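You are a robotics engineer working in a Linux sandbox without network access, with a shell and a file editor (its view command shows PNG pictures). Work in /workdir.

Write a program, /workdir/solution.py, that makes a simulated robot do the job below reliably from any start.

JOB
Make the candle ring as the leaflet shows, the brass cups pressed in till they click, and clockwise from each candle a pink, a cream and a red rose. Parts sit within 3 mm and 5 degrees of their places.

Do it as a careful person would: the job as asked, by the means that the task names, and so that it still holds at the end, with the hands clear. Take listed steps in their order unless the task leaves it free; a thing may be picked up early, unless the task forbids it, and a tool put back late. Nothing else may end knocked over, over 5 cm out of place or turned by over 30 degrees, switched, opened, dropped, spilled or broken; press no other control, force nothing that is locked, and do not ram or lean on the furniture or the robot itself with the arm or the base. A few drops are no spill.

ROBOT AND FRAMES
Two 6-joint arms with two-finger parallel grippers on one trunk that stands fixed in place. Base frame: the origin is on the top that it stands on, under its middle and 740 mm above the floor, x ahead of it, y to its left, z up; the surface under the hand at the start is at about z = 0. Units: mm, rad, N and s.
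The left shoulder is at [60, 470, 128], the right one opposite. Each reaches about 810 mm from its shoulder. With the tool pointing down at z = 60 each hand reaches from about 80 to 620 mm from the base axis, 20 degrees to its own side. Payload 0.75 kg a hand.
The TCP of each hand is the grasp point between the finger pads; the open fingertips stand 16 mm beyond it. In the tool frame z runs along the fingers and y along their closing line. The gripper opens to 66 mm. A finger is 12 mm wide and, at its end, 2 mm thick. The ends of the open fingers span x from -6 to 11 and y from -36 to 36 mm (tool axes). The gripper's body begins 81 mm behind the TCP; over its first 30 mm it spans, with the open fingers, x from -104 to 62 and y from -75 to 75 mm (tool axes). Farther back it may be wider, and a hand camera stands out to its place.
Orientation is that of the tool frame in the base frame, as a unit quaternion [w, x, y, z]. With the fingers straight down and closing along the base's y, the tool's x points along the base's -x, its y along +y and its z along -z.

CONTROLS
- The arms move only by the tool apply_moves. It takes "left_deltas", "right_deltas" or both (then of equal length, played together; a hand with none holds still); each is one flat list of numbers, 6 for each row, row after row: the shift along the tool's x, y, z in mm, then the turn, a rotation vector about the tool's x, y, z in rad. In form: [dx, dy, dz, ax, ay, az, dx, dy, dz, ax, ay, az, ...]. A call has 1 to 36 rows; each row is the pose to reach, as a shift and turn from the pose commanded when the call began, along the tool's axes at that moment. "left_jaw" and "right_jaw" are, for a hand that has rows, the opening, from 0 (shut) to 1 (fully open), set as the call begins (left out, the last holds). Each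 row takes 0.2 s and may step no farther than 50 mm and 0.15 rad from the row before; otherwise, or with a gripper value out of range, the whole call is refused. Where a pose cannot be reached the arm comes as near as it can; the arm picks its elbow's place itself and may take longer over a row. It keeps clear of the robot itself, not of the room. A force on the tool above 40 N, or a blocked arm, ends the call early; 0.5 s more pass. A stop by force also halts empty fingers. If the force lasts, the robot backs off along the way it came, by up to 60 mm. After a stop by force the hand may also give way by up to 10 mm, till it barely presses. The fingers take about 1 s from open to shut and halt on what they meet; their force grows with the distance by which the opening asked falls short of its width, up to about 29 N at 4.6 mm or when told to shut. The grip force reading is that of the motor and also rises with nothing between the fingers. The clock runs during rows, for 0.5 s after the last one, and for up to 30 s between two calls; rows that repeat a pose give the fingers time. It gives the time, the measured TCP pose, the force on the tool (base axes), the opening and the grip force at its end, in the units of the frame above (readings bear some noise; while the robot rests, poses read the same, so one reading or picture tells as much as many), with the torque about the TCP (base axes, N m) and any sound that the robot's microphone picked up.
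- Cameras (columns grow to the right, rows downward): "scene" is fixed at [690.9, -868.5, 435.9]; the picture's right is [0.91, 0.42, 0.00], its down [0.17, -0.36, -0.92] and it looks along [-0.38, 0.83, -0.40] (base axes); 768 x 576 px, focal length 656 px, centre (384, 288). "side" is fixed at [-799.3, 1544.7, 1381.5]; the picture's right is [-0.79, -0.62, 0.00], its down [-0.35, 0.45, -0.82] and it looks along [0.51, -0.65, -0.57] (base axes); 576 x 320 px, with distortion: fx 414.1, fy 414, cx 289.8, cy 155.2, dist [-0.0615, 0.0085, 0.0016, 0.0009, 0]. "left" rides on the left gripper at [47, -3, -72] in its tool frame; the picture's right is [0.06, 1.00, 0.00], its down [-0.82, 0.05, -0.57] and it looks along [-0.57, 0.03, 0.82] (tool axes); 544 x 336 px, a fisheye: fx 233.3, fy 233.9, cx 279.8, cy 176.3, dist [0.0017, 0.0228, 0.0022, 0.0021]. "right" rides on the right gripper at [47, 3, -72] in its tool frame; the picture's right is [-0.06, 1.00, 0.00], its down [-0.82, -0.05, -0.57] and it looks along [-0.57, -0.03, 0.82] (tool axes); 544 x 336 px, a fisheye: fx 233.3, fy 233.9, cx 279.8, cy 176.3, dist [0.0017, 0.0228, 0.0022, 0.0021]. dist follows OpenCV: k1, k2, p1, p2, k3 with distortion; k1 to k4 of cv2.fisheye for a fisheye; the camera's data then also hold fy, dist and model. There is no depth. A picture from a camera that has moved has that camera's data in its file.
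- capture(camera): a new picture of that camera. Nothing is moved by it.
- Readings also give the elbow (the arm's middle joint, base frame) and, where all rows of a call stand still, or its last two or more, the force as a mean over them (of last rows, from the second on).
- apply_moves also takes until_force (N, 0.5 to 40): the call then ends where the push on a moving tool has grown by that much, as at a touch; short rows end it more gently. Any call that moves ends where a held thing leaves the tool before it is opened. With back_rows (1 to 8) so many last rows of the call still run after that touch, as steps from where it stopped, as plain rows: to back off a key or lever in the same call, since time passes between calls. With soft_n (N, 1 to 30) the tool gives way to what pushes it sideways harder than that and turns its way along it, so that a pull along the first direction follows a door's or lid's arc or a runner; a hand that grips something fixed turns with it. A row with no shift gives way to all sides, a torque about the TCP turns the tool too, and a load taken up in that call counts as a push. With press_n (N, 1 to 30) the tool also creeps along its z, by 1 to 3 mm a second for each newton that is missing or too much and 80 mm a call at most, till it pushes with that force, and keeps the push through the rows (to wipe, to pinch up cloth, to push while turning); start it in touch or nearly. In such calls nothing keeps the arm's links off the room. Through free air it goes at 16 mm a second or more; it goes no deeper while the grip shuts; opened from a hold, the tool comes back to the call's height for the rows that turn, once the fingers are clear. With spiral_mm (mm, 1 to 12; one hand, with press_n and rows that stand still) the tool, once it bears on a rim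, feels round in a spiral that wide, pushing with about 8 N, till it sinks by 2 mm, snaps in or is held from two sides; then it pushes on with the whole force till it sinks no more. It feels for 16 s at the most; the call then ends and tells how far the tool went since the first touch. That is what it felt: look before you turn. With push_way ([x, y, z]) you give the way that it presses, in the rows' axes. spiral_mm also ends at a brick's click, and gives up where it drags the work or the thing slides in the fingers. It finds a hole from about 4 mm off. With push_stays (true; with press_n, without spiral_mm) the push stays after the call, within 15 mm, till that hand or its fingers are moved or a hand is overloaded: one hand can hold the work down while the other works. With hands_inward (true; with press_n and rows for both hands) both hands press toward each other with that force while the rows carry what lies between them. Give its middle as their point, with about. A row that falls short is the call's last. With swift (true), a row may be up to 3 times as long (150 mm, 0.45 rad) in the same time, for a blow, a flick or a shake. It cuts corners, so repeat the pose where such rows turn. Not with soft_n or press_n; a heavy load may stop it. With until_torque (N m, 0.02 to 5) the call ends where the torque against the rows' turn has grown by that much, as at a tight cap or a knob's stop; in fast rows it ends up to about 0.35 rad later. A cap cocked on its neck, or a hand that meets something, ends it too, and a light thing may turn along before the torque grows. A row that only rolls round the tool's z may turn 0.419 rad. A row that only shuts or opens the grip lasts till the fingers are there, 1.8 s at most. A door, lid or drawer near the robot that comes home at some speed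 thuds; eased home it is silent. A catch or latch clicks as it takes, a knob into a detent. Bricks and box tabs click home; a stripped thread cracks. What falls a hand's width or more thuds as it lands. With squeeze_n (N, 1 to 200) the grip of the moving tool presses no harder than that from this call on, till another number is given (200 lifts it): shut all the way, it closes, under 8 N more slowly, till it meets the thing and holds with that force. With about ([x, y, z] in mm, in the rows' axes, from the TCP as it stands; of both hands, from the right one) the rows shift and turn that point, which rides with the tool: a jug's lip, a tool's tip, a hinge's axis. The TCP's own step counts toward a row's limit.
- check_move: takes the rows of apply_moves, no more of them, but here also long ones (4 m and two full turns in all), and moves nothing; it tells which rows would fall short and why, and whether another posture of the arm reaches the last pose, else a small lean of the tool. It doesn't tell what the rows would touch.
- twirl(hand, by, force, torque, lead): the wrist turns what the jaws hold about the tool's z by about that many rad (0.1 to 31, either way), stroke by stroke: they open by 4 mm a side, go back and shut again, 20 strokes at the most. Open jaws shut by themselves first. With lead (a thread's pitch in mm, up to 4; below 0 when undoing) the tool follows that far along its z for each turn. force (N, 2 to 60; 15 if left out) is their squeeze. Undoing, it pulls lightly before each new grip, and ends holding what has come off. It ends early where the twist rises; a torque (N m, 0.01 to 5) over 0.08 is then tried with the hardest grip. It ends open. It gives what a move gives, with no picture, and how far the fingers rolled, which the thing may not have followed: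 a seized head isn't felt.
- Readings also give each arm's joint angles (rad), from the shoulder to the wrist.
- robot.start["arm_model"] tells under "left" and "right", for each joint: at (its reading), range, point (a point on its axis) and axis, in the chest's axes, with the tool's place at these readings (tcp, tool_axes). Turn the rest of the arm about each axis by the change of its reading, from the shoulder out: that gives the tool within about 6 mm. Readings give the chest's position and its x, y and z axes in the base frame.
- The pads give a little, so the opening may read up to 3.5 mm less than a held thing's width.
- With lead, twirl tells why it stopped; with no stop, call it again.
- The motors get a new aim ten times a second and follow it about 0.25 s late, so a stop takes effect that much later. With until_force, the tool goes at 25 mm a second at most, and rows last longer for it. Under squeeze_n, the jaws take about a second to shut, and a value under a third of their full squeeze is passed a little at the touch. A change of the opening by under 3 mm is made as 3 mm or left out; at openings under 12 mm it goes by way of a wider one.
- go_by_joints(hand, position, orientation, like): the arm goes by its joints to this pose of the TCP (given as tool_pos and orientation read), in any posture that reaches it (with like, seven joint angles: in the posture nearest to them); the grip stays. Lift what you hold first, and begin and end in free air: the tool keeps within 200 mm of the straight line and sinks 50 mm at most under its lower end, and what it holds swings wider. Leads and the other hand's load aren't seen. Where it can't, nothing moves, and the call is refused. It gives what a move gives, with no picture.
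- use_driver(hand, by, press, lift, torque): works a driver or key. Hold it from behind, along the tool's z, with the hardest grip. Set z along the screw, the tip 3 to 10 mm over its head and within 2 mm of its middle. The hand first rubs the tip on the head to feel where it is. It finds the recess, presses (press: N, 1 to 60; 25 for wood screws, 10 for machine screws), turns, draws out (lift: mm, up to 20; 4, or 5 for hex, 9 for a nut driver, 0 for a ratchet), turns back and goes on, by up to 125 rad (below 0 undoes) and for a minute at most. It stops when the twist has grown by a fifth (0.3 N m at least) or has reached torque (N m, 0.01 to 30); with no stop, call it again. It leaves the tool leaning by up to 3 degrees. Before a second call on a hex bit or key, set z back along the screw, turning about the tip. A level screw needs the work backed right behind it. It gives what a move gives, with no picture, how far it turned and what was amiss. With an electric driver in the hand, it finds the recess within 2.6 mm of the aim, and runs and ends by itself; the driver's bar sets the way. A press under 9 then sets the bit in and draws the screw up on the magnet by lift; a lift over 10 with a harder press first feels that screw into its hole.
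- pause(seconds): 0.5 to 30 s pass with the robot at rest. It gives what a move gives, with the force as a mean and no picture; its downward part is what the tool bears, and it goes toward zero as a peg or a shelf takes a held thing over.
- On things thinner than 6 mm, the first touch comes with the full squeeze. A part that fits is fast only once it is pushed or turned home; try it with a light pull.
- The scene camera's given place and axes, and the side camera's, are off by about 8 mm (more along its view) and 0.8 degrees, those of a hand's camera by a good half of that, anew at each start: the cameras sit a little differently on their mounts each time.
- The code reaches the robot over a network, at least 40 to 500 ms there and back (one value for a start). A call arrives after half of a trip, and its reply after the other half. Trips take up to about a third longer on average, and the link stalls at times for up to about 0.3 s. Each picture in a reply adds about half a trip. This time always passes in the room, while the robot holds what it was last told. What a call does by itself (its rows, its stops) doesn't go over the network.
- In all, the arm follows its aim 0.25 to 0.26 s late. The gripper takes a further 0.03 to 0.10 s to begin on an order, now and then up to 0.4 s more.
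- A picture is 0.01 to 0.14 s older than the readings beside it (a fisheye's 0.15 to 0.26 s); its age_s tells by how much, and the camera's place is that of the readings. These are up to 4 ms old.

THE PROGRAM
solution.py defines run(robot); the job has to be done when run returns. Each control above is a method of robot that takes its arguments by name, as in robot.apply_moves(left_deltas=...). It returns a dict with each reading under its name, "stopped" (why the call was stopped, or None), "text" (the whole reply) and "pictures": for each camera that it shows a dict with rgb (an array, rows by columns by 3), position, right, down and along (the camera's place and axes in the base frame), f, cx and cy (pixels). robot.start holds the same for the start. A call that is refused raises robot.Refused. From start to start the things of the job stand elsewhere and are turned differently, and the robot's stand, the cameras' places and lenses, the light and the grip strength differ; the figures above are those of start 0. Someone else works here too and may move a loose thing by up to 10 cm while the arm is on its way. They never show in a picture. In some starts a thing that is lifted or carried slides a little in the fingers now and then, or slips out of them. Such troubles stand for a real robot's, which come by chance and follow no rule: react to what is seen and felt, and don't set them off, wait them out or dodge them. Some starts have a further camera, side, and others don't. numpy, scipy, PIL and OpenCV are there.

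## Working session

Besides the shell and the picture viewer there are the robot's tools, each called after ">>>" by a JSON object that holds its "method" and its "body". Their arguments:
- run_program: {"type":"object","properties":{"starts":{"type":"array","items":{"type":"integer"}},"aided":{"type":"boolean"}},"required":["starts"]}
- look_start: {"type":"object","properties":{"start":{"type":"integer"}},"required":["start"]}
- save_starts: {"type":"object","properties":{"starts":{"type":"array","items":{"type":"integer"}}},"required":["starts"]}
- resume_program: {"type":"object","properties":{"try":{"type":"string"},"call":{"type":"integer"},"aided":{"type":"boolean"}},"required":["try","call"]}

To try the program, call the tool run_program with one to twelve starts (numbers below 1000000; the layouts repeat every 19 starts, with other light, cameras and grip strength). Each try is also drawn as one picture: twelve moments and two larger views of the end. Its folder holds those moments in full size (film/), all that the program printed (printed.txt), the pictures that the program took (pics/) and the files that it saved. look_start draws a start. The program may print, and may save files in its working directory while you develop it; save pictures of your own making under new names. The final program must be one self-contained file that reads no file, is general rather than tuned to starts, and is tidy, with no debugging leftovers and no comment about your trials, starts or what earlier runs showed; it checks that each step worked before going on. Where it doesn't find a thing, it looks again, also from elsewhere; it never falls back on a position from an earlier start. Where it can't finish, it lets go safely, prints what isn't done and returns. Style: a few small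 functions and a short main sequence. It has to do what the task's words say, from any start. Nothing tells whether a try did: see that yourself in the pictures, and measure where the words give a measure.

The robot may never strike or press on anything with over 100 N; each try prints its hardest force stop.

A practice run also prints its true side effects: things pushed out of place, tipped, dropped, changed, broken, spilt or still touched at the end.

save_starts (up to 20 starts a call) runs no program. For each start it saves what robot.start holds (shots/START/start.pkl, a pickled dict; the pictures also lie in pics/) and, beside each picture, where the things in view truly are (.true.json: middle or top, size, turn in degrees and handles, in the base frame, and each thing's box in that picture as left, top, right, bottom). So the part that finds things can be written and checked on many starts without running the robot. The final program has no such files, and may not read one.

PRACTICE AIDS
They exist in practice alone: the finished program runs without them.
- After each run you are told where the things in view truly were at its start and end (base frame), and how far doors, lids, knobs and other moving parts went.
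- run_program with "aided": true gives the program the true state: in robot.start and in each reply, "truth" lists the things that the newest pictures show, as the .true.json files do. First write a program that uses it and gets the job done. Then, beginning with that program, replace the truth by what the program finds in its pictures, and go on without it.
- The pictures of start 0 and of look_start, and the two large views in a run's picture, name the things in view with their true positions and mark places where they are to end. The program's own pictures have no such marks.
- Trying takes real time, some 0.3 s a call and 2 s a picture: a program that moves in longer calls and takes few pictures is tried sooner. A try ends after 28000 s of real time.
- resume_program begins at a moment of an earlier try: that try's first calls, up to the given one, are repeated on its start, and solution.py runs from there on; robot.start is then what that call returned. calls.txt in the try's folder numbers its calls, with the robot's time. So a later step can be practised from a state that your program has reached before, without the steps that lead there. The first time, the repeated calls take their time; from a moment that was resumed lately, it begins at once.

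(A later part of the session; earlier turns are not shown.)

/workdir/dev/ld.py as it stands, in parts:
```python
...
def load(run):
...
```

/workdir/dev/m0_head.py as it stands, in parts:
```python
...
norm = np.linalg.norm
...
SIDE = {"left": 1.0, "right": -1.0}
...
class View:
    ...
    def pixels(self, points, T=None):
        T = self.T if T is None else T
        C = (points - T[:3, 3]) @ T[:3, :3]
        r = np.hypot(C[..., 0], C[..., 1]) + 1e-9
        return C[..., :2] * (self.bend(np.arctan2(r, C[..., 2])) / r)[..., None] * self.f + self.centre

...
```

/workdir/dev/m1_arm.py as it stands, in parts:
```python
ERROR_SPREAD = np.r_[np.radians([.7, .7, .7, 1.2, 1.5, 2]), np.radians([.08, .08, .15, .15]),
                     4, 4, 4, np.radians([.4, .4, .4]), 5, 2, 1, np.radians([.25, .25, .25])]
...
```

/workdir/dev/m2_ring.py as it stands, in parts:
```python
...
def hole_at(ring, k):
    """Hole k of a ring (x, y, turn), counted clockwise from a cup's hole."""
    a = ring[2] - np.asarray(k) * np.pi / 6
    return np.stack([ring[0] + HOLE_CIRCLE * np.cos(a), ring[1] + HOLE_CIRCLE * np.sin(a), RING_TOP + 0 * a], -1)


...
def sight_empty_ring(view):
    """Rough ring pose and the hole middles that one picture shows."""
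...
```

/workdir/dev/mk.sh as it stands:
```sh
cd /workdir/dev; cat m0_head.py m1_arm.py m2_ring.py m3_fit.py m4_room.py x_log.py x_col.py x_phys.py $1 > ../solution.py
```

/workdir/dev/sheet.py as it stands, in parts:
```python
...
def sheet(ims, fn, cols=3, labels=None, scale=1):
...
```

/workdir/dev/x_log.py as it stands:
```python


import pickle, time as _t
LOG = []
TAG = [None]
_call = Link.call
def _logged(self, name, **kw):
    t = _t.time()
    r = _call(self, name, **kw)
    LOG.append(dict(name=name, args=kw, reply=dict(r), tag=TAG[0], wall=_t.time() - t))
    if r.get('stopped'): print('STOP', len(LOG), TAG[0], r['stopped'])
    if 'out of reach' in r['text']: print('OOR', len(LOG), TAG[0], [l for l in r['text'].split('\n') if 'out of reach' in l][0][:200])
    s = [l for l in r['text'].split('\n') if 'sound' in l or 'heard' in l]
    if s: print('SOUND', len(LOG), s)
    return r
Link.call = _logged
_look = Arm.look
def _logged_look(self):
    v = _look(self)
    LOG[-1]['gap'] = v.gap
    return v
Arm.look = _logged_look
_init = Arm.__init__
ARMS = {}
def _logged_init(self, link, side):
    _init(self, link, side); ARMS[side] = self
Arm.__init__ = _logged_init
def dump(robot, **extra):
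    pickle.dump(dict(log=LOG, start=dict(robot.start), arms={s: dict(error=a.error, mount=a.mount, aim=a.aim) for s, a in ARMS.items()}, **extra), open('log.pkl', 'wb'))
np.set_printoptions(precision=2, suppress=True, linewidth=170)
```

```bash
cd /workdir/dev; cat e8.py e9.py e10.py e11.py e12.py sheet.py plan_scan.py; nproc; free -g
```

```text
def run(robot):
    D, link, left, right = restore(robot, '006_start0')
    ring = D['ring']
    try:
        TAG[0] = 'cup'; P = right; M = cup_model()
        G = lambda b: tool(np.array([540.5, -139.7, 21 + b]), np.radians(72 + 180)) @ pose(np.eye(3), [-2.5, 0, 0])
        go(P, G(100)); P.line(G(0)); P.settle(G(0), within=1.5)
        jaw(P, 0, squeeze_n=20); P.line(G(150))
        L = handover2(right, left, np.pi / 2, np.array([2.5, 0, 8]), .55, M, 16, 13, 200)
        h = hole_at(ring, 0); tip = carry(L, [0, 0, 22]); print('hole', h)
        I = lambda z: place_pose(L, 22, h + [0, 0, z], 1.0)
        go(P, I(80)); measure(P, [P.look()], M, P.here() @ L)
        P.line(I(15)); P.settle(I(15), tip, .6); measure(P, [P.look()], M, P.here() @ L)
        P.line(I(3)); P.settle(I(3), tip, .6); snap(P); info(P, 'hover')
        for z in (-4, -10, -15, -19, -22, -26, -30, -36):
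            P.line(I(z), step=4); info(P, (z, carry(P.here(), tip) - h)); snap(P)
        link.call('capture', camera='scene')
        jaw(P, 45); P.line(shifted(P.here(), [0, 0, 50])); snap(P); link.call('capture', camera='scene')
        home(right)
        TAG[0] = 'probe'
        for r in (130, 150, 170, 190, 210, 240):
            for tilt in (0, -.3):
                out = ''
                for roll in (-2.4, -1.6, -.8, 0, .8, 1.6, 2.4):
                    T = tool([60 + r * .7, -470 + r * .714, 21], .795, tilt, roll)
                    t = link.robot.check_move(right_deltas=delta(right.aim, T).tolist())['text']
                    out += ' ok' if 'body' not in t and 'short' not in t else ' B' if 'body' in t else ' s'
                print(r, tilt, out, ik('right', T)[1:5])
        print(t)
    finally:
        dump(robot, ring=ring)
def run(robot):
    D, link, left, right = restore(robot, '006_start0')
    ring = D['ring']; P = right; h = hole_at(ring, 0); tip = np.array([10.6, .7, 17.1]) + 22 * np.array([.49, 0, .87])
    try:
        info(P, carry(P.here(), tip) - h)
        for f in (8, 15, 22, 30):
            way = P.aim[:3, :3].T @ -EZ
            r = link.call('apply_moves', right_deltas=[0.] * 6 * 12, press_n=f, push_way=way.tolist(), push_stays=True)
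            info(P, (f, carry(P.here(), tip) - h)); snap(P); print(r['time'], r['text'].split('chest axes')[1][50:])
        r = link.call('pause', seconds=1); info(P)
        P.sync(); info(P, carry(P.here(), tip) - h)
        jaw(P, 45); P.line(shifted(P.here(), [0, 0, 50])); snap(P); link.call('capture', camera='scene')
    finally:
        dump(robot, ring=ring)
def stand(p, az, tilt, pad=PAD):
    return tool(p, az, tilt) @ motion([*-pad, 0, 0, 0])
def run(robot):
    D, link, left, right = restore(robot, '006_start0')
    ring = np.array([370.6, 4.3, D['ring'][2] + np.radians(4)]); P = right; M = cup_model()
    try:
        h = hole_at(ring, 0)
        def cup():
            go(P, stand(h + [0, 0, 75], 1.0, .55)); v = P.look()
            T, q = fit_outline([v], M[:1], along(h, -EZ), np.array([10, 10, .3, .005, .005, .01])); print('cup', T[:3, 3], q); return T[:3, 3]
        h = cup()
        TAG[0] = 'collar'
        c = np.array([182.6, -266.7, 0]); pad = np.array([2.5, 0, 11])
        G = lambda z: stand(c + [0, 0, z], 1.2, .55, pad)
        go(P, G(90), jaw=46); snap(P); P.line(G(45)); snap(P); P.line(G(13)); P.settle(G(13), pad, .8, 1); snap(P); info(P)
        jaw(P, 0, squeeze_n=8); snap(P)
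        L = inv(P.here()) @ along(c, -EZ); L[1, 3] = 0
        P.line(G(90)); snap(P)
        I = lambda z: place_pose(L, 0, h + [0, 0, z], 1.0); tip = L[:3, 3]
        go(P, I(70)); snap(P); P.line(I(33)); P.settle(I(33), tip, .6); snap(P)
        for z in (22, 14, 5):
            P.line(I(z), step=4); info(P, (z, carry(P.here(), tip) - h)); snap(P)
        jaw(P, 44); snap(P); P.line(shifted(P.here(), [0, 0, 50])); snap(P); link.call('capture', camera='scene')
        h = cup()
        TAG[0] = 'candle'
        c = np.array([407.6, -202.7, 6])
        G = lambda z, b=0: stand(c + [0, 0, z], .1, .55, PAD + [0, 0, b])
        go(P, G(120, 50), jaw=40); snap(P); P.line(G(75, 40)); snap(P); P.line(G(75)); P.settle(G(75), PAD, .8); snap(P)
        jaw(P, 0, squeeze_n=12)
        L = inv(P.here()) @ along(c, -EZ); L[1, 3] = 0
        for z in (80, 90, 105): P.line(G(z), step=6); info(P, (z, carry(P.here(), PAD) - c))
        P.line(G(170)); snap(P)
        I = lambda z: place_pose(L, 0, h + [0, 0, z], 1.0); tip = L[:3, 3]
        go(P, I(70)); snap(P); P.line(I(33)); P.settle(I(33), tip, .6); snap(P)
        for z in (22, 14, 5, 0, -6):
            P.line(I(z), step=4); info(P, (z, carry(P.here(), tip) - h)); snap(P)
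        jaw(P, 40); P.line(P.here() @ motion([0, 0, -50, 0, 0, 0])); snap(P); link.call('capture', camera='scene')
    finally:
        dump(robot, ring=ring)
def retrack(v, ring):
    H = [(k, rim_centre(v, hole_at(ring, k))) for k in range(12)]
    H = [(k, p) for k, p in H if p is not None]
    if not H: print('no holes'); return ring
    K = np.array([k for k, p in H]); Q = np.array([p for k, p in H])
    x = least_squares(lambda x: np.r_[(hole_at(ring + x * [1, 1, .01], K) - Q)[:, :2].ravel() / .3, x / 3], np.zeros(3)).x
    print('ring', K, x); return ring + x * [1, 1, .01]
def run(robot):
    D, link, left, right = restore(robot, '006_start0')
    ring = np.array([369.8, 3.6, D['ring'][2] + np.radians(4.5)]); P = left; M = rose_model()
    ROOM.append(solid(spot(464, 10), 0, 152, 12))
    try:
        right.line(shifted(right.here(), [0, 0, 60])); home(right)
        for c, az, k, depths in (((153.6, 21.3), -83, 3, (-4, -10, -16, -22, -28, -34, -40, -46)), ((105.6, 129.3), -14, 11, (-5, -12))):
            TAG[0] = 'rose%d' % k
            a = np.array([np.cos(np.radians(az)), np.sin(np.radians(az)), 0]); B = along([*c, 21], a)
            def G(b):
                a = B[:3, 2]
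                return tool(B[:3, 3] - 18 * a + [0, 0, 4 + b], np.arctan2(a[1], a[0])) @ motion([-2.5, 0, 0, 0, 0, 0])
            go(P, G(70), jaw=62); B, q = fit_outline([P.look()], M, B, np.array([8, 8, 8, .3, .3, .01])); print(B[:3, 3], B[:3, 2], q)
            P.line(G(0)); P.settle(G(0), within=1.5); jaw(P, 0, squeeze_n=6); P.line(G(120))
            L = handover2(left, right, -np.pi / 2, np.array([2.5, 0, 4]), .65, M, 20, 24, 6)
            tip = carry(L, [0, 0, 42])
            I = lambda z: place_pose(L, 42, hole_at(ring, k) + [0, 0, z], -1.1 if k == 3 else -.5)
            go(P, I(60)); v = P.look(); ring = retrack(v, ring); measure(P, [v], M, P.here() @ L)
            P.line(I(15)); v = P.look(); ring = retrack(v, ring)
            P.line(I(3)); P.settle(I(3), tip, .6); snap(P); info(P, 'hover')
            for z in depths:
                P.line(I(z), step=4); info(P, (z, carry(P.here(), tip) - hole_at(ring, k))); snap(P)
            jaw(P, 54); snap(P); P.line(shifted(P.here(), [0, 0, 60])); snap(P); link.call('capture', camera='scene')
    finally:
        dump(robot, ring=ring)
SCAN = [(460, 420, 200, -1.5, -.4), (380, 440, 220, -1.8, -.4), (240, 450, 200, -1.8, -.4), (180, 160, 190, -2.4, 0), (260, 60, 200, -2.0, -.1),
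        (220, 250, 190, -1.0, -.4), (210, 170, 200, .5, -.5), (480, 190, 200, 1.2, -.5), (450, 240, 190, .7, -.3)]
ROOM = [solid(spot(0, 0), -50, 125, 3000), solid(spot(0, 0), 0, 300, 55), solid(spot(60, 470), 0, 170, 70), solid(spot(60, -470), 0, 170, 70),
        solid(pose(rot(EY * .5), [500, 190, 0]), 0, 350, 0, (3, 300))]
def run(robot):
    link = Link(robot)
    left, right = Arm(link, 'left'), Arm(link, 'right'); left.other, right.other = right, left
    ring = None
    try:
        for a in (left, right):
            a.sync(); home(a)
        views = []
        for a in (left, right):
            s = SIDE[a.side]
            for TAG[0], poses in (('survey', SURVEY[3:-1]), ('scan', SCAN[::-1])):
                for x, y, z, az, tilt in poses:
                    go(a, tool([x, y * s, z], az * s, tilt)); views.append(a.look())
            TAG[0] = 'survey'
            for x, y, z, az, tilt in SURVEY[1:3] + SURVEY[-1:]:
                go(a, tool([x, y * s, z], az * s, tilt)); views.append(a.look())
            home(a)
        ring = calibrate(views); print(ring)
    finally:
        dump(robot, ring=ring)
import sys, pickle, cv2, numpy as np
def sheet(ims, fn, cols=3, labels=None, scale=1):
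    out=[]
    h=max(i.shape[0] for i in ims); w=max(i.shape[1] for i in ims)
    for k,im in enumerate(ims):
        if im.ndim==2: im=np.dstack([im]*3)
        o=np.zeros((h,w,3),np.uint8); o[:im.shape[0],:im.shape[1]]=im[:,:,::-1]
        if scale!=1: o=cv2.resize(o,None,fx=scale,fy=scale,interpolation=cv2.INTER_CUBIC if scale>1 else cv2.INTER_AREA)
        if labels is not None: cv2.putText(o,str(labels[k]),(4,16),0,.5,(0,0,0),3); cv2.putText(o,str(labels[k]),(4,16),0,.5,(0,255,255),1)
        out.append(o)
    while len(out)%cols: out.append(out[0]*0)
    cv2.imwrite(fn,np.vstack([np.hstack(out[i:i+cols]) for i in range(0,len(out),cols)]))
def pics(run):
    L=pickle.load(open(f'/workdir/runs/{run}/log.pkl','rb'))
    return L,[(i,e,c,p) for i,e in enumerate(L) if e['name']=='capture' for c,p in e['reply']['pictures'].items()]
from ld import *
D=load('006_start0'); V=D['V']; arm=D['arm']['left']; arm.error=arm.error*0
L=[v for i,v in V.items() if i<54 and v.arm.side=='left']
free=cv2.erode((np.max([v.rgb.min(2) for v in L],0)>130).astype(np.uint8),np.ones((9,9))); v=L[0]
X,Y=np.meshgrid(np.arange(590,-40,-15.),np.arange(600,-60,-15.),indexing='ij'); P=np.stack([X,Y,0*X+20],-1)
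need=(np.hypot(X-60,Y-470)>120)&(np.hypot(X,Y)>70)&~((X<60)&(Y>400))
def seen(T):
    C=T@arm.mount; uv=v.pixels(P,C).astype(np.float32); d=P-C[:3,3]; r=norm(d,axis=-1)
    return cv2.remap(free,uv[...,0],uv[...,1],cv2.INTER_NEAREST)*np.clip((430-r)/110,0,1)*need
ROOM=[solid(spot(0,0),-50,0,3000),solid(spot(0,0),0,500,60),solid(spot(60,470),0,170,70),solid(pose(rot(EY*.5),[500,190,0]),0,350,0,(3,500)),solid(spot(420,200),0,125,0,(120,500))]
rng=np.random.default_rng(1); C=[]
while len(C)<2500:
    c=(rng.integers(4,52)*10,rng.integers(6,56)*10,rng.integers(19,28)*10,round(rng.uniform(-2.8,1.6),1),round(rng.uniform(-.5,.3),1))
    T=tool(c[:3],c[3],c[4]); q=ik('left',T)
    if not reachable('left',T) or abs(q[5])>1.7 or abs(q[3])>.9 or q[2]<.7 or q[2]>2.5 or q[4]>2.0: continue
    b=hand_balls(66); 
    if clearance(np.c_[carry(T,b[:,:3]),b[:,3]],ROOM).min()<35: continue
    C.append((c,seen(T),q))
S=np.array([c[1] for c in C])
gain=lambda n:(1-.5**n).sum((-1,-2))
sel=[]
for k in range(9): sel.append(np.argmax(gain(S[sel].sum(0)+S)))
for it in range(3):
    for k in range(9):
        rest=sel[:k]+sel[k+1:]; sel[k]=np.argmax(gain(S[rest].sum(0)+S))
n=S[sel].sum(0); print(np.percentile(n[need],[0,1,5,20,50]))
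import itertools
Q=np.array([C[i][2] for i in sel]); q0=ik('left',tool([300,440,270])); Dm=abs(Q[:,None]-Q).max(2)*1+abs(Q[:,None,0]-Q[:,0]); d0=abs(Q-q0).max(1)
best=min(itertools.permutations(range(9)),key=lambda p:d0[p[0]]+d0[p[-1]]+sum(Dm[a,b] for a,b in zip(p,p[1:])))
print([tuple(float(x) if k>2 else int(x) for k,x in enumerate(C[sel[i]][0])) for i in best])
for row in n[::2,::2]: print(''.join(str(int(x+.5)) if x>0 else '.' for x in row))
2
               total        used        free      shared  buff/cache   available
Mem:               3           0           3           0           0           3
Swap:              0           0           0
```

View /workdir/start0/pics/000_scene.png

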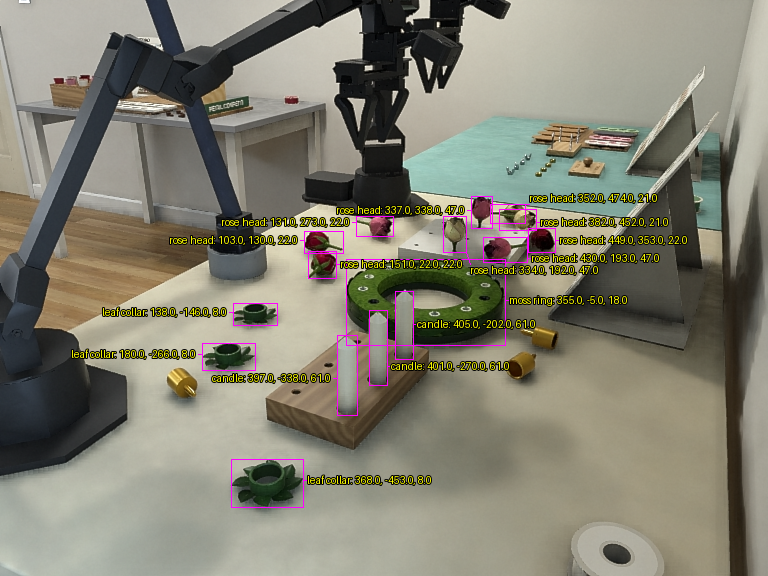

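```bash
cd /workdir/dev; cat > t.py <<'E'
from ld import *
D=load('014_start4'); V=list(D['V'].values())
L=[v for v in V if v.arm.side=='left']
sheet([v.rgb for v in L[:12]],'/workdir/v/a.png',3,[f'{v.i} {v.tag}' for v in L[:12]])
sheet([v.rgb for v in L[12:]],'/workdir/v/b.png',3,[f'{v.i} {v.tag}' for v in L[12:]])
E
python t.py
```

```text
(no output)
```

View /workdir/v/a.png

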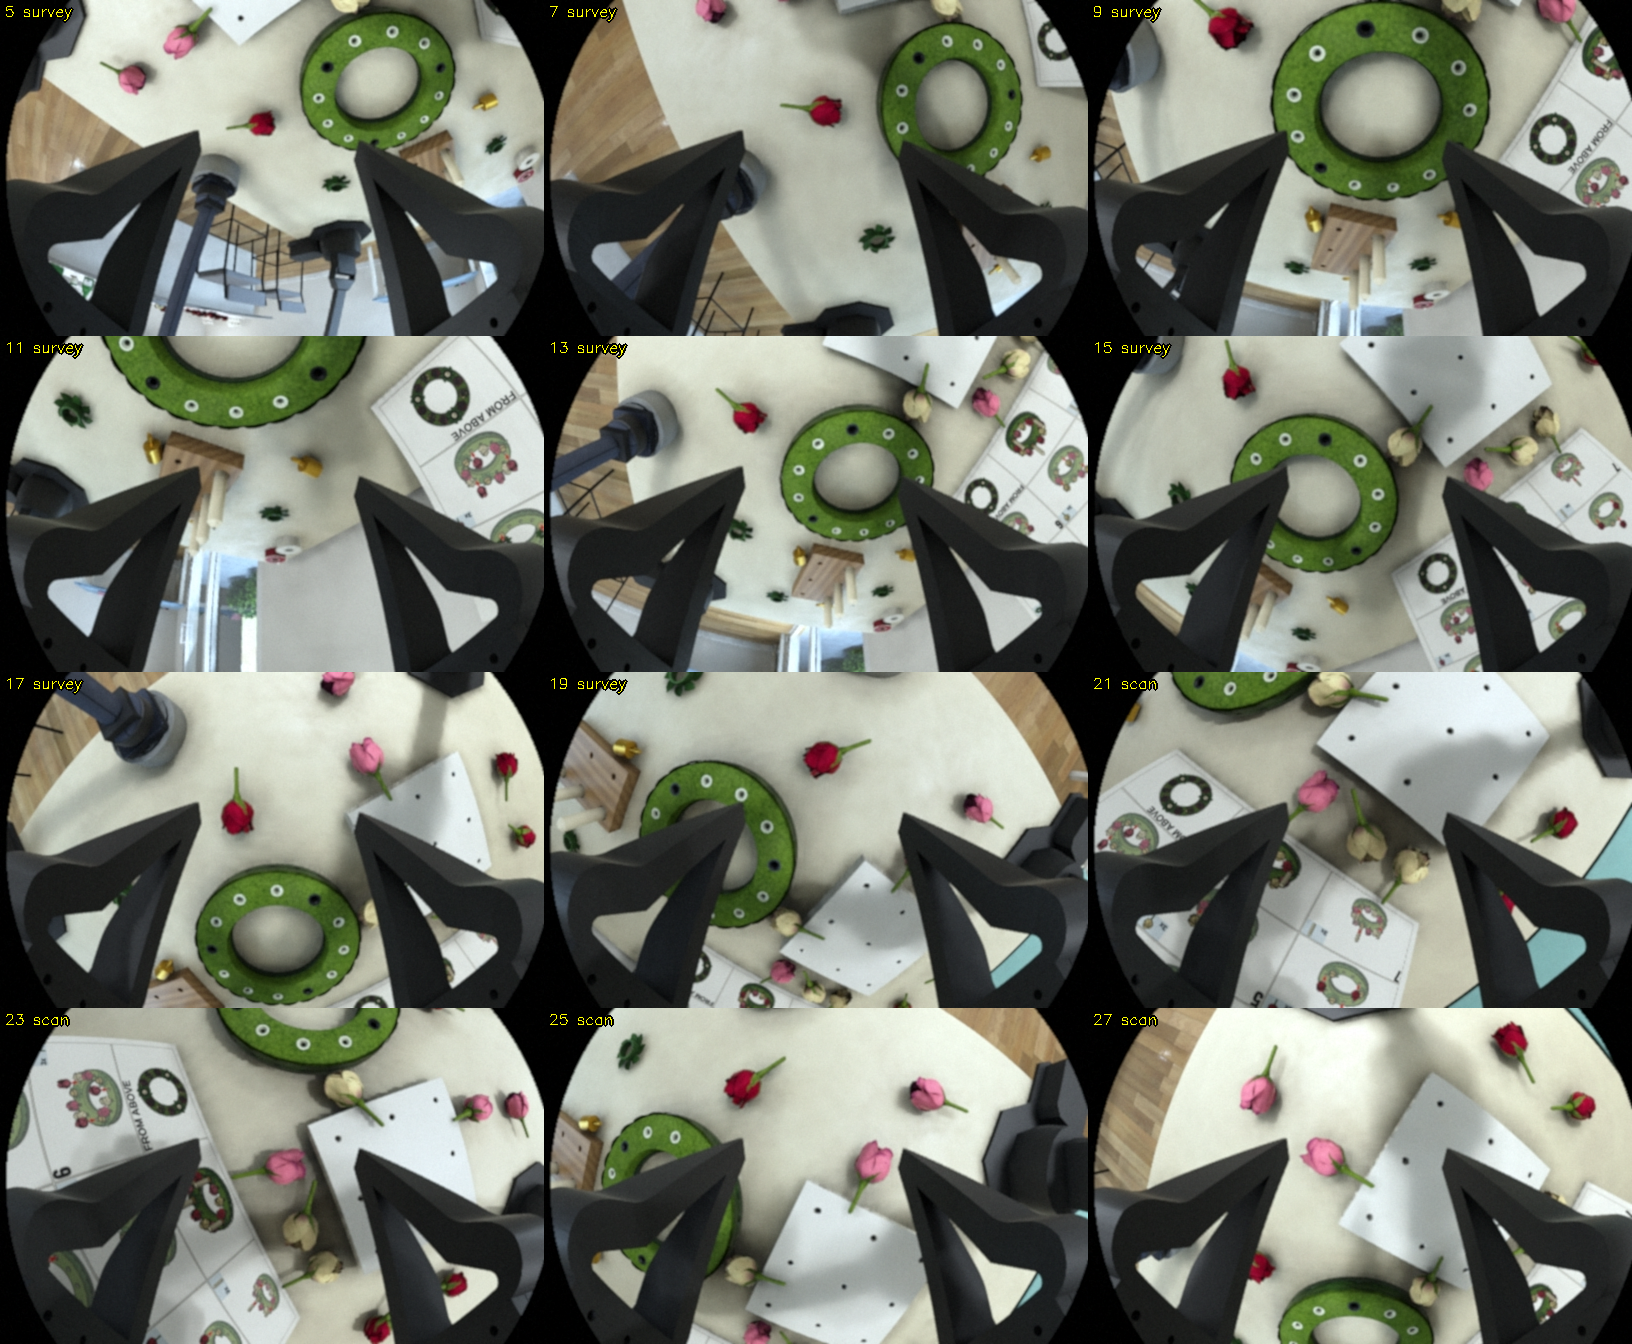

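View /workdir/v/b.png

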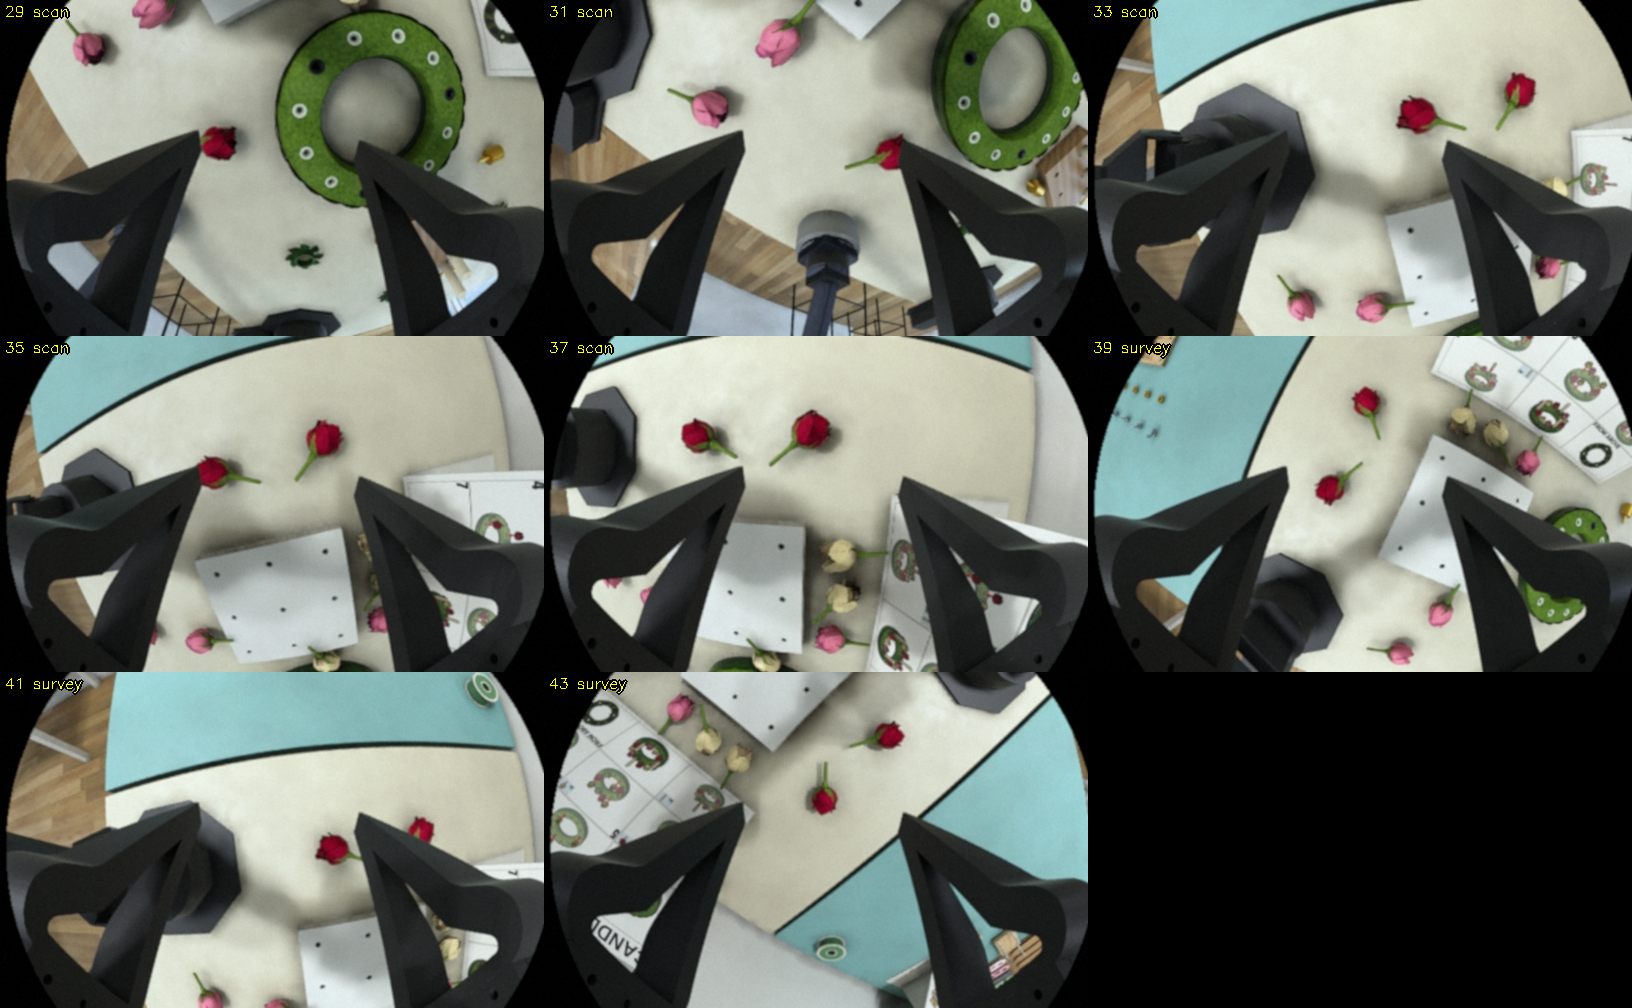

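```bash
cd /workdir/dev; rm -f ../v/a.png ../v/b.png; sh mk.sh e12.py; tail -5 ../solution.py
```

```text
                go(a, tool([x, y * s, z], az * s, tilt)); views.append(a.look())
            home(a)
        ring = calibrate(views); print(ring)
    finally:
        dump(robot, ring=ring)
```

>>> {"method": "run_program", "body": {"starts": [0,6,7,8,11,13,14]}}

```text
start 0: the program ran to its end; ended at 173 s after 86 calls; force stops 0; side effects: none; picture: runs/015_start0/film.png
truly, at the start (base frame, mm): moss ring middle [355.0, -5.0, 18.0], turned -90.0 degrees; leaf collar middle [138.0, -146.0, 8.0], turned -147.0 degrees; candle middle [405.0, -202.0, 61.0], turned -93.0 degrees; leaf collar middle [180.0, -266.0, 8.0], turned 177.0 degrees; candle middle [401.0, -270.0, 61.0], turned -93.0 degrees; leaf collar middle [368.0, -453.0, 8.0], turned 136.0 degrees; candle middle [397.0, -338.0, 61.0], turned -93.0 degrees; rose head middle [151.0, 22.0, 22.0], turned -173.0 degrees; rose head middle [382.0, 452.0, 21.0], turned 74.0 degrees; rose head middle [430.0, 193.0, 47.0], turned -39.0 degrees; rose head middle [103.0, 130.0, 22.0], turned -104.0 degrees; rose head middle [352.0, 474.0, 21.0], turned -66.0 degrees; rose head middle [337.0, 338.0, 47.0], turned -95.0 degrees; rose head middle [449.0, 353.0, 22.0], turned 35.0 degrees; rose head middle [334.0, 192.0, 47.0], turned 47.0 degrees; rose head middle [131.0, 273.0, 22.0], turned 78.0 degrees
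truly, at the end (base frame, mm): moss ring middle [355.0, -5.0, 18.0], turned -90.0 degrees; leaf collar middle [138.0, -146.0, 8.0], turned -147.0 degrees; candle middle [405.0, -202.0, 61.0], turned -93.0 degrees; leaf collar middle [180.0, -266.0, 8.0], turned 177.0 degrees; candle middle [401.0, -270.0, 61.0], turned -93.0 degrees; leaf collar middle [368.0, -453.0, 8.0], turned 136.0 degrees; candle middle [397.0, -338.0, 61.0], turned -93.0 degrees; rose head middle [151.0, 22.0, 22.0], turned -173.0 degrees; rose head middle [382.0, 452.0, 21.0], turned 74.0 degrees; rose head middle [430.0, 193.0, 47.0], turned -39.0 degrees; rose head middle [103.0, 130.0, 22.0], turned -104.0 degrees; rose head middle [352.0, 474.0, 21.0], turned -66.0 degrees; rose head middle [337.0, 338.0, 47.0], turned -95.0 degrees; rose head middle [449.0, 353.0, 22.0], turned 35.0 degrees; rose head middle [334.0, 192.0, 47.0], turned 47.0 degrees; rose head middle [131.0, 273.0, 22.0], turned 78.0 degrees
calibration 20 0.15069154208628466
[357.23  -6.28  -0.01]

start 6: the program ran to its end; ended at 144 s after 86 calls; force stops 0; side effects: none; picture: runs/015_start6/film.png
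truly, at the start (base frame, mm): moss ring middle [372.0, 2.0, 18.0], turned -85.0 degrees; leaf collar middle [215.0, -428.0, 8.0], turned 91.0 degrees; candle middle [380.0, -191.0, 61.0], turned -77.0 degrees; leaf collar middle [214.0, -243.0, 8.0], turned 97.0 degrees; candle middle [395.0, -257.0, 61.0], turned -77.0 degrees; leaf collar middle [521.0, -295.0, 8.0], turned -90.0 degrees; candle middle [411.0, -323.0, 61.0], turned -77.0 degrees; rose head middle [80.0, 67.0, 22.0], turned 91.0 degrees; rose head middle [129.0, 272.0, 22.0], turned -127.0 degrees; rose head middle [492.0, 217.0, 22.0], turned 15.0 degrees; rose head middle [260.0, 190.0, 47.0], turned 123.0 degrees; rose head middle [478.0, 421.0, 22.0], turned -177.0 degrees; rose head middle [380.0, 441.0, 22.0], turned 85.0 degrees; rose head middle [484.0, 310.0, 22.0], turned -100.0 degrees; rose head middle [185.0, -58.0, 22.0], turned 9.0 degrees; rose head middle [181.0, 148.0, 22.0], turned 164.0 degrees
truly, at the end (base frame, mm): moss ring middle [372.0, 2.0, 18.0], turned -85.0 degrees; leaf collar middle [215.0, -428.0, 8.0], turned 91.0 degrees; candle middle [380.0, -191.0, 61.0], turned -77.0 degrees; leaf collar middle [214.0, -243.0, 8.0], turned 97.0 degrees; candle middle [395.0, -257.0, 61.0], turned -77.0 degrees; leaf collar middle [521.0, -295.0, 8.0], turned -90.0 degrees; candle middle [411.0, -323.0, 61.0], turned -77.0 degrees; rose head middle [80.0, 67.0, 22.0], turned 91.0 degrees; rose head middle [129.0, 272.0, 22.0], turned -127.0 degrees; rose head middle [492.0, 217.0, 22.0], turned 15.0 degrees; rose head middle [260.0, 190.0, 47.0], turned 123.0 degrees; rose head middle [478.0, 421.0, 22.0], turned -177.0 degrees; rose head middle [380.0, 441.0, 22.0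], turned 85.0 degrees; rose head middle [484.0, 310.0, 22.0], turned -100.0 degrees; rose head middle [185.0, -58.0, 22.0], turned 9.0 degrees; rose head middle [181.0, 148.0, 22.0], turned 164.0 degrees
calibration 21 0.16868125226889416
[372.73   2.6    0.09]

start 7: the program ran to its end; ended at 162 s after 86 calls; force stops 0; side effects: none; picture: runs/015_start7/film.png
truly, at the start (base frame, mm): moss ring middle [355.0, -5.0, 18.0], turned -90.0 degrees; leaf collar middle [527.0, -308.0, 8.0], turned 114.0 degrees; candle middle [429.0, -207.0, 61.0], turned -90.0 degrees; leaf collar middle [248.0, -196.0, 8.0], turned -23.0 degrees; candle middle [429.0, -275.0, 61.0], turned -90.0 degrees; leaf collar middle [244.0, -481.0, 8.0], turned 23.0 degrees; candle middle [429.0, -343.0, 61.0], turned -90.0 degrees; rose head middle [448.0, 365.0, 15.0], turned 175.0 degrees; rose head middle [262.0, 340.0, 47.0], turned -19.0 degrees; rose head middle [501.0, 276.0, 22.0], turned -92.0 degrees; rose head middle [260.0, 190.0, 47.0], turned 123.0 degrees; rose head middle [355.0, 458.0, 22.0], turned 23.0 degrees; rose head middle [159.0, 303.0, 22.0], turned -47.0 degrees; rose head middle [498.0, 190.0, 22.0], turned 160.0 degrees; rose head middle [110.0, 169.0, 22.0], turned 3.0 degrees; rose head middle [218.0, 450.0, 22.0], turned -74.0 degrees
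truly, at the end (base frame, mm): moss ring middle [355.0, -5.0, 18.0], turned -90.0 degrees; leaf collar middle [527.0, -308.0, 8.0], turned 114.0 degrees; candle middle [429.0, -207.0, 61.0], turned -90.0 degrees; leaf collar middle [248.0, -196.0, 8.0], turned -23.0 degrees; candle middle [429.0, -275.0, 61.0], turned -90.0 degrees; leaf collar middle [244.0, -481.0, 8.0], turned 23.0 degrees; candle middle [429.0, -343.0, 61.0], turned -90.0 degrees; rose head middle [448.0, 365.0, 15.0], turned 175.0 degrees; rose head middle [262.0, 340.0, 47.0], turned -19.0 degrees; rose head middle [501.0, 276.0, 22.0], turned -92.0 degrees; rose head middle [260.0, 190.0, 47.0], turned 123.0 degrees; rose head middle [355.0, 458.0, 22.0], turned 23.0 degrees; rose head middle [159.0, 303.0, 22.0], turned -47.0 degrees; rose head middle [498.0, 190.0, 22.0], turned 160.0 degrees; rose head middle [110.0, 169.0, 22.0], turned 3.0 degrees; rose head middle [218.0, 450.0, 22.0], turned -74.0 degrees
calibration 20 0.25741981426758237
[355.87  -9.15  -0.01]

start 8: the program ran to its end; ended at 149 s after 86 calls; force stops 0; side effects: none; picture: runs/015_start8/film.png
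truly, at the start (base frame, mm): moss ring middle [377.0, -36.0, 18.0], turned -86.0 degrees; leaf collar middle [246.0, -442.0, 8.0], turned -4.0 degrees; candle middle [429.0, -207.0, 61.0], turned -90.0 degrees; leaf collar middle [282.0, -253.0, 8.0], turned 166.0 degrees; candle middle [429.0, -275.0, 61.0], turned -90.0 degrees; leaf collar middle [159.0, -322.0, 8.0], turned -135.0 degrees; candle middle [429.0, -343.0, 61.0], turned -90.0 degrees; rose head middle [340.0, 424.0, 22.0], turned 98.0 degrees; rose head middle [162.0, 92.0, 15.0], turned -72.0 degrees; rose head middle [274.0, 101.0, 15.0], turned 107.0 degrees; rose head middle [177.0, -2.0, 22.0], turned -60.0 degrees; rose head middle [92.0, 226.0, 21.0], turned 93.0 degrees; rose head middle [490.0, 449.0, 22.0], turned -30.0 degrees; rose head middle [151.0, 261.0, 21.0], turned 92.0 degrees; rose head middle [485.0, 192.0, 22.0], turned 127.0 degrees; rose head middle [114.0, 327.0, 21.0], turned 69.0 degrees
truly, at the end (base frame, mm): moss ring middle [377.0, -36.0, 18.0], turned -86.0 degrees; leaf collar middle [246.0, -442.0, 8.0], turned -4.0 degrees; candle middle [429.0, -207.0, 61.0], turned -90.0 degrees; leaf collar middle [282.0, -253.0, 8.0], turned 166.0 degrees; candle middle [429.0, -275.0, 61.0], turned -90.0 degrees; leaf collar middle [159.0, -322.0, 8.0], turned -135.0 degrees; candle middle [429.0, -343.0, 61.0], turned -90.0 degrees; rose head middle [340.0, 424.0, 22.0], turned 98.0 degrees; rose head middle [162.0, 92.0, 15.0], turned -72.0 degrees; rose head middle [274.0, 101.0, 15.0], turned 107.0 degrees; rose head middle [177.0, -2.0, 22.0], turned -60.0 degrees; rose head middle [92.0, 226.0, 21.0], turned 93.0 degrees; rose head middle [490.0, 449.0,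 22.0], turned -30.0 degrees; rose head middle [151.0, 261.0, 21.0], turned 92.0 degrees; rose head middle [485.0, 192.0, 22.0], turned 127.0 degrees; rose head middle [114.0, 327.0, 21.0], turned 69.0 degrees
calibration 21 0.17053716211451284
[373.43 -36.79   0.08]

start 11: the program ran to its end; ended at 151 s after 86 calls; force stops 0; side effects: none; picture: runs/015_start11/film.png
truly, at the start (base frame, mm): moss ring middle [355.0, -55.0, 18.0], turned -90.0 degrees; leaf collar middle [167.0, -171.0, 8.0], turned 101.0 degrees; candle middle [391.0, -275.0, 61.0], turned -107.0 degrees; leaf collar middle [415.0, -540.0, 8.0], turned -98.0 degrees; candle middle [370.0, -340.0, 61.0], turned -107.0 degrees; leaf collar middle [142.0, -332.0, 8.0], turned 155.0 degrees; candle middle [350.0, -405.0, 61.0], turned -107.0 degrees; rose head middle [495.0, 343.0, 22.0], turned 19.0 degrees; rose head middle [224.0, 290.0, 27.0], turned -74.0 degrees; rose head middle [459.0, 55.0, 15.0], turned 53.0 degrees; rose head middle [286.0, 407.0, 22.0], turned -127.0 degrees; rose head middle [461.0, 242.0, 22.0], turned 179.0 degrees; rose head middle [228.0, 110.0, 15.0], turned 31.0 degrees; rose head middle [394.0, 392.0, 22.0], turned -18.0 degrees; rose head middle [334.0, 142.0, 47.0], turned 47.0 degrees; rose head middle [120.0, 69.0, 22.0], turned 152.0 degrees
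truly, at the end (base frame, mm): moss ring middle [355.0, -55.0, 18.0], turned -90.0 degrees; leaf collar middle [167.0, -171.0, 8.0], turned 101.0 degrees; candle middle [391.0, -275.0, 61.0], turned -107.0 degrees; leaf collar middle [415.0, -540.0, 8.0], turned -98.0 degrees; candle middle [370.0, -340.0, 61.0], turned -107.0 degrees; leaf collar middle [142.0, -332.0, 8.0], turned 155.0 degrees; candle middle [350.0, -405.0, 61.0], turned -107.0 degrees; rose head middle [495.0, 343.0, 22.0], turned 19.0 degrees; rose head middle [224.0, 290.0, 27.0], turned -74.0 degrees; rose head middle [459.0, 55.0, 15.0], turned 53.0 degrees; rose head middle [286.0, 407.0, 22.0], turned -127.0 degrees; rose head middle [461.0, 242.0, 22.0], turned 179.0 degrees; rose head middle [228.0, 110.0, 15.0], turned 31.0 degrees; rose head middle [394.0, 392.0, 22.0], turned -18.0 degrees; rose head middle [334.0, 142.0, 47.0], turned 47.0 degrees; rose head middle [120.0, 69.0, 22.0], turned 152.0 degrees
calibration 23 0.468048407025129
[355.05 -47.28   0.01]

start 13: the program ran to its end; ended at 152 s after 86 calls; force stops 0; side effects: none; picture: runs/015_start13/film.png
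truly, at the start (base frame, mm): moss ring middle [340.0, -2.0, 18.0], turned -88.0 degrees; leaf collar middle [279.0, -413.0, 8.0], turned -81.0 degrees; candle middle [429.0, -207.0, 61.0], turned -90.0 degrees; leaf collar middle [281.0, -291.0, 8.0], turned 88.0 degrees; candle middle [429.0, -275.0, 61.0], turned -90.0 degrees; leaf collar middle [56.0, -274.0, 8.0], turned -76.0 degrees; candle middle [429.0, -343.0, 61.0], turned -90.0 degrees; rose head middle [496.0, 235.0, 22.0], turned 87.0 degrees; rose head middle [110.0, 286.0, 22.0], turned 174.0 degrees; rose head middle [414.0, 451.0, 22.0], turned 90.0 degrees; rose head middle [200.0, 210.0, 25.0], turned -61.0 degrees; rose head middle [496.0, 125.0, 22.0], turned -1.0 degrees; rose head middle [210.0, 448.0, 22.0], turned 95.0 degrees; rose head middle [451.0, 339.0, 26.0], turned 124.0 degrees; rose head middle [123.0, -12.0, 22.0], turned -42.0 degrees; rose head middle [312.0, 431.0, 22.0], turned 154.0 degrees
truly, at the end (base frame, mm): moss ring middle [340.0, -2.0, 18.0], turned -88.0 degrees; leaf collar middle [279.0, -413.0, 8.0], turned -81.0 degrees; candle middle [429.0, -207.0, 61.0], turned -90.0 degrees; leaf collar middle [281.0, -291.0, 8.0], turned 88.0 degrees; candle middle [429.0, -275.0, 61.0], turned -90.0 degrees; leaf collar middle [56.0, -274.0, 8.0], turned -76.0 degrees; candle middle [429.0, -343.0, 61.0], turned -90.0 degrees; rose head middle [496.0, 235.0, 22.0], turned 87.0 degrees; rose head middle [110.0, 286.0, 22.0], turned 174.0 degrees; rose head middle [414.0, 451.0, 22.0], turned 90.0 degrees; rose head middle [200.0, 210.0, 25.0], turned -61.0 degrees; rose head middle [496.0, 125.0, 22.0], turned -1.0 degrees; rose head middle [210.0, 448.0, 22.0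], turned 95.0 degrees; rose head middle [451.0, 339.0, 26.0], turned 124.0 degrees; rose head middle [123.0, -12.0, 22.0], turned -42.0 degrees; rose head middle [312.0, 431.0, 22.0], turned 154.0 degrees
calibration 21 0.2557918415809681
[343.55  -0.11   0.03]

start 14: the program ran to its end; ended at 147 s after 86 calls; force stops 0; side effects: none; picture: runs/015_start14/film.png
truly, at the start (base frame, mm): moss ring middle [379.0, 10.0, 18.0], turned 80.0 degrees; leaf collar middle [133.0, -46.0, 8.0], turned -65.0 degrees; candle middle [401.0, -244.0, 61.0], turned -92.0 degrees; leaf collar middle [231.0, -234.0, 8.0], turned -13.0 degrees; candle middle [399.0, -312.0, 61.0], turned -92.0 degrees; leaf collar middle [127.0, -343.0, 8.0], turned -57.0 degrees; candle middle [397.0, -379.0, 61.0], turned -92.0 degrees; rose head middle [336.0, 339.0, 47.0], turned -160.0 degrees; rose head middle [255.0, 377.0, 26.0], turned 149.0 degrees; rose head middle [127.0, 139.0, 22.0], turned 26.0 degrees; rose head middle [260.0, 190.0, 47.0], turned 123.0 degrees; rose head middle [461.0, 286.0, 22.0], turned 159.0 degrees; rose head middle [411.0, 426.0, 22.0], turned 96.0 degrees; rose head middle [490.0, 208.0, 22.0], turned 79.0 degrees; rose head middle [183.0, 240.0, 22.0], turned -36.0 degrees; rose head middle [103.0, 281.0, 22.0], turned -3.0 degrees
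truly, at the end (base frame, mm): moss ring middle [379.0, 10.0, 18.0], turned 80.0 degrees; leaf collar middle [133.0, -46.0, 8.0], turned -65.0 degrees; candle middle [401.0, -244.0, 61.0], turned -92.0 degrees; leaf collar middle [231.0, -234.0, 8.0], turned -13.0 degrees; candle middle [399.0, -312.0, 61.0], turned -92.0 degrees; leaf collar middle [127.0, -343.0, 8.0], turned -57.0 degrees; candle middle [397.0, -379.0, 61.0], turned -92.0 degrees; rose head middle [336.0, 339.0, 47.0], turned -160.0 degrees; rose head middle [255.0, 377.0, 26.0], turned 149.0 degrees; rose head middle [127.0, 139.0, 22.0], turned 26.0 degrees; rose head middle [260.0, 190.0, 47.0], turned 123.0 degrees; rose head middle [461.0, 286.0, 22.0], turned 159.0 degrees; rose head middle [411.0, 426.0, 22.0], turned 96.0 degrees; rose head middle [490.0, 208.0, 22.0], turned 79.0 degrees; rose head middle [183.0, 240.0, 22.0], turned -36.0 degrees; rose head middle [103.0, 281.0, 22.0], turned -3.0 degrees
calibration 21 0.18901662166387717
[374.98   7.95   0.87]
```

```bash
cd /workdir/dev; cat >> ld.py <<'E'
STARTS=list(range(19))
def survey_run(s): return load(os.path.basename(glob.glob(f'/workdir/runs/01[45]_start{s}')[0]))
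E
cat > t.py <<'E'
from ld import *
D=survey_run(11); V=list(D['V'].values()); ring=D['ring']
for s in SIDE: print(s, D['arm'][s].error/ERROR_SPREAD)
ims=[]
for v in V:
    f=sight_empty_ring(v)
    if not f: continue
    rough,H=f
    k=norm(H[:,None]-hole_at(ring,np.arange(12)),axis=2).argmin(1)
    r=v.pixels(hole_at(ring,k))-v.pixels(H)
    print(v.i,v.arm.side,rough,len(H),np.sqrt((r**2).mean()).round(2),r.mean(0))
E
python t.py
```

```text
left [ 1.63  0.81 -0.27 -5.51  1.07  0.55 -0.09 -0.48 -0.8   0.43 -0.02 -0.6   1.3  -0.05  0.33  0.1  -0.62 -0.84 -0.82  0.76 -0.84 -0.58]
right [ 0.18  0.5  -0.05  1.7  -0.61  0.03 -0.15 -0.06 -1.11  0.56 -0.22  0.34  2.25 -0.16 -0.22 -0.12  0.62  0.84 -0.15  0.2  -0.86  0.06]
5 left [355.03 -47.49   0.02] 9 0.25 [-0.12 -0.08]
7 left [355.13 -47.44   0.01] 8 0.17 [-0.09 -0.11]
9 left [355.24 -48.08   0.01] 10 0.43 [-0.03 -0.48]
11 left [355.36 -47.24   0.01] 7 0.23 [-0.21  0.02]
13 left [354.85 -47.04   0.01] 11 0.24 [0.02 0.16]
15 left [354.83 -46.8    0.01] 8 0.3 [-0.19  0.28]
17 left [355.24 -47.51   0.01] 9 0.17 [ 0.11 -0.1 ]
19 left [354.99 -47.26   0.01] 7 0.2 [-0.12 -0.05]
25 left [355.28 -47.73   0.01] 6 0.2 [ 0.23 -0.09]
29 left [354.87 -47.2    0.02] 9 0.29 [0.14 0.06]
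31 left [355.63 -47.67   0.02] 8 0.31 [-0.2   0.17]
46 right [355.02 -47.42   0.01] 9 0.11 [-0.03  0.06]
48 right [354.95 -47.33   0.01] 9 0.15 [0.   0.05]
50 right [355.14 -47.28   0.01] 8 0.13 [ 0.07 -0.  ]
54 right [355.49 -47.27   0.01] 10 0.22 [ 0.25 -0.12]
56 right [354.81 -47.18   0.01] 11 0.15 [-0.16  0.07]
58 right [355.03 -47.35   0.01] 11 0.11 [ 0.07 -0.  ]
60 right [354.88 -47.18   0.01] 6 0.2 [0.06 0.18]
64 right [355.03 -47.25   0.01] 8 0.11 [-0.    0.01]
66 right [355.12 -47.24   0.01] 5 0.1 [-0.03 -0.09]
68 right [355.18 -47.04   0.01] 7 0.13 [-0.05 -0.12]
70 right [354.92 -47.34   0.01] 7 0.12 [-0.05 -0.03]
72 right [354.81 -47.35   0.01] 6 0.15 [-0.17 -0.09]
```

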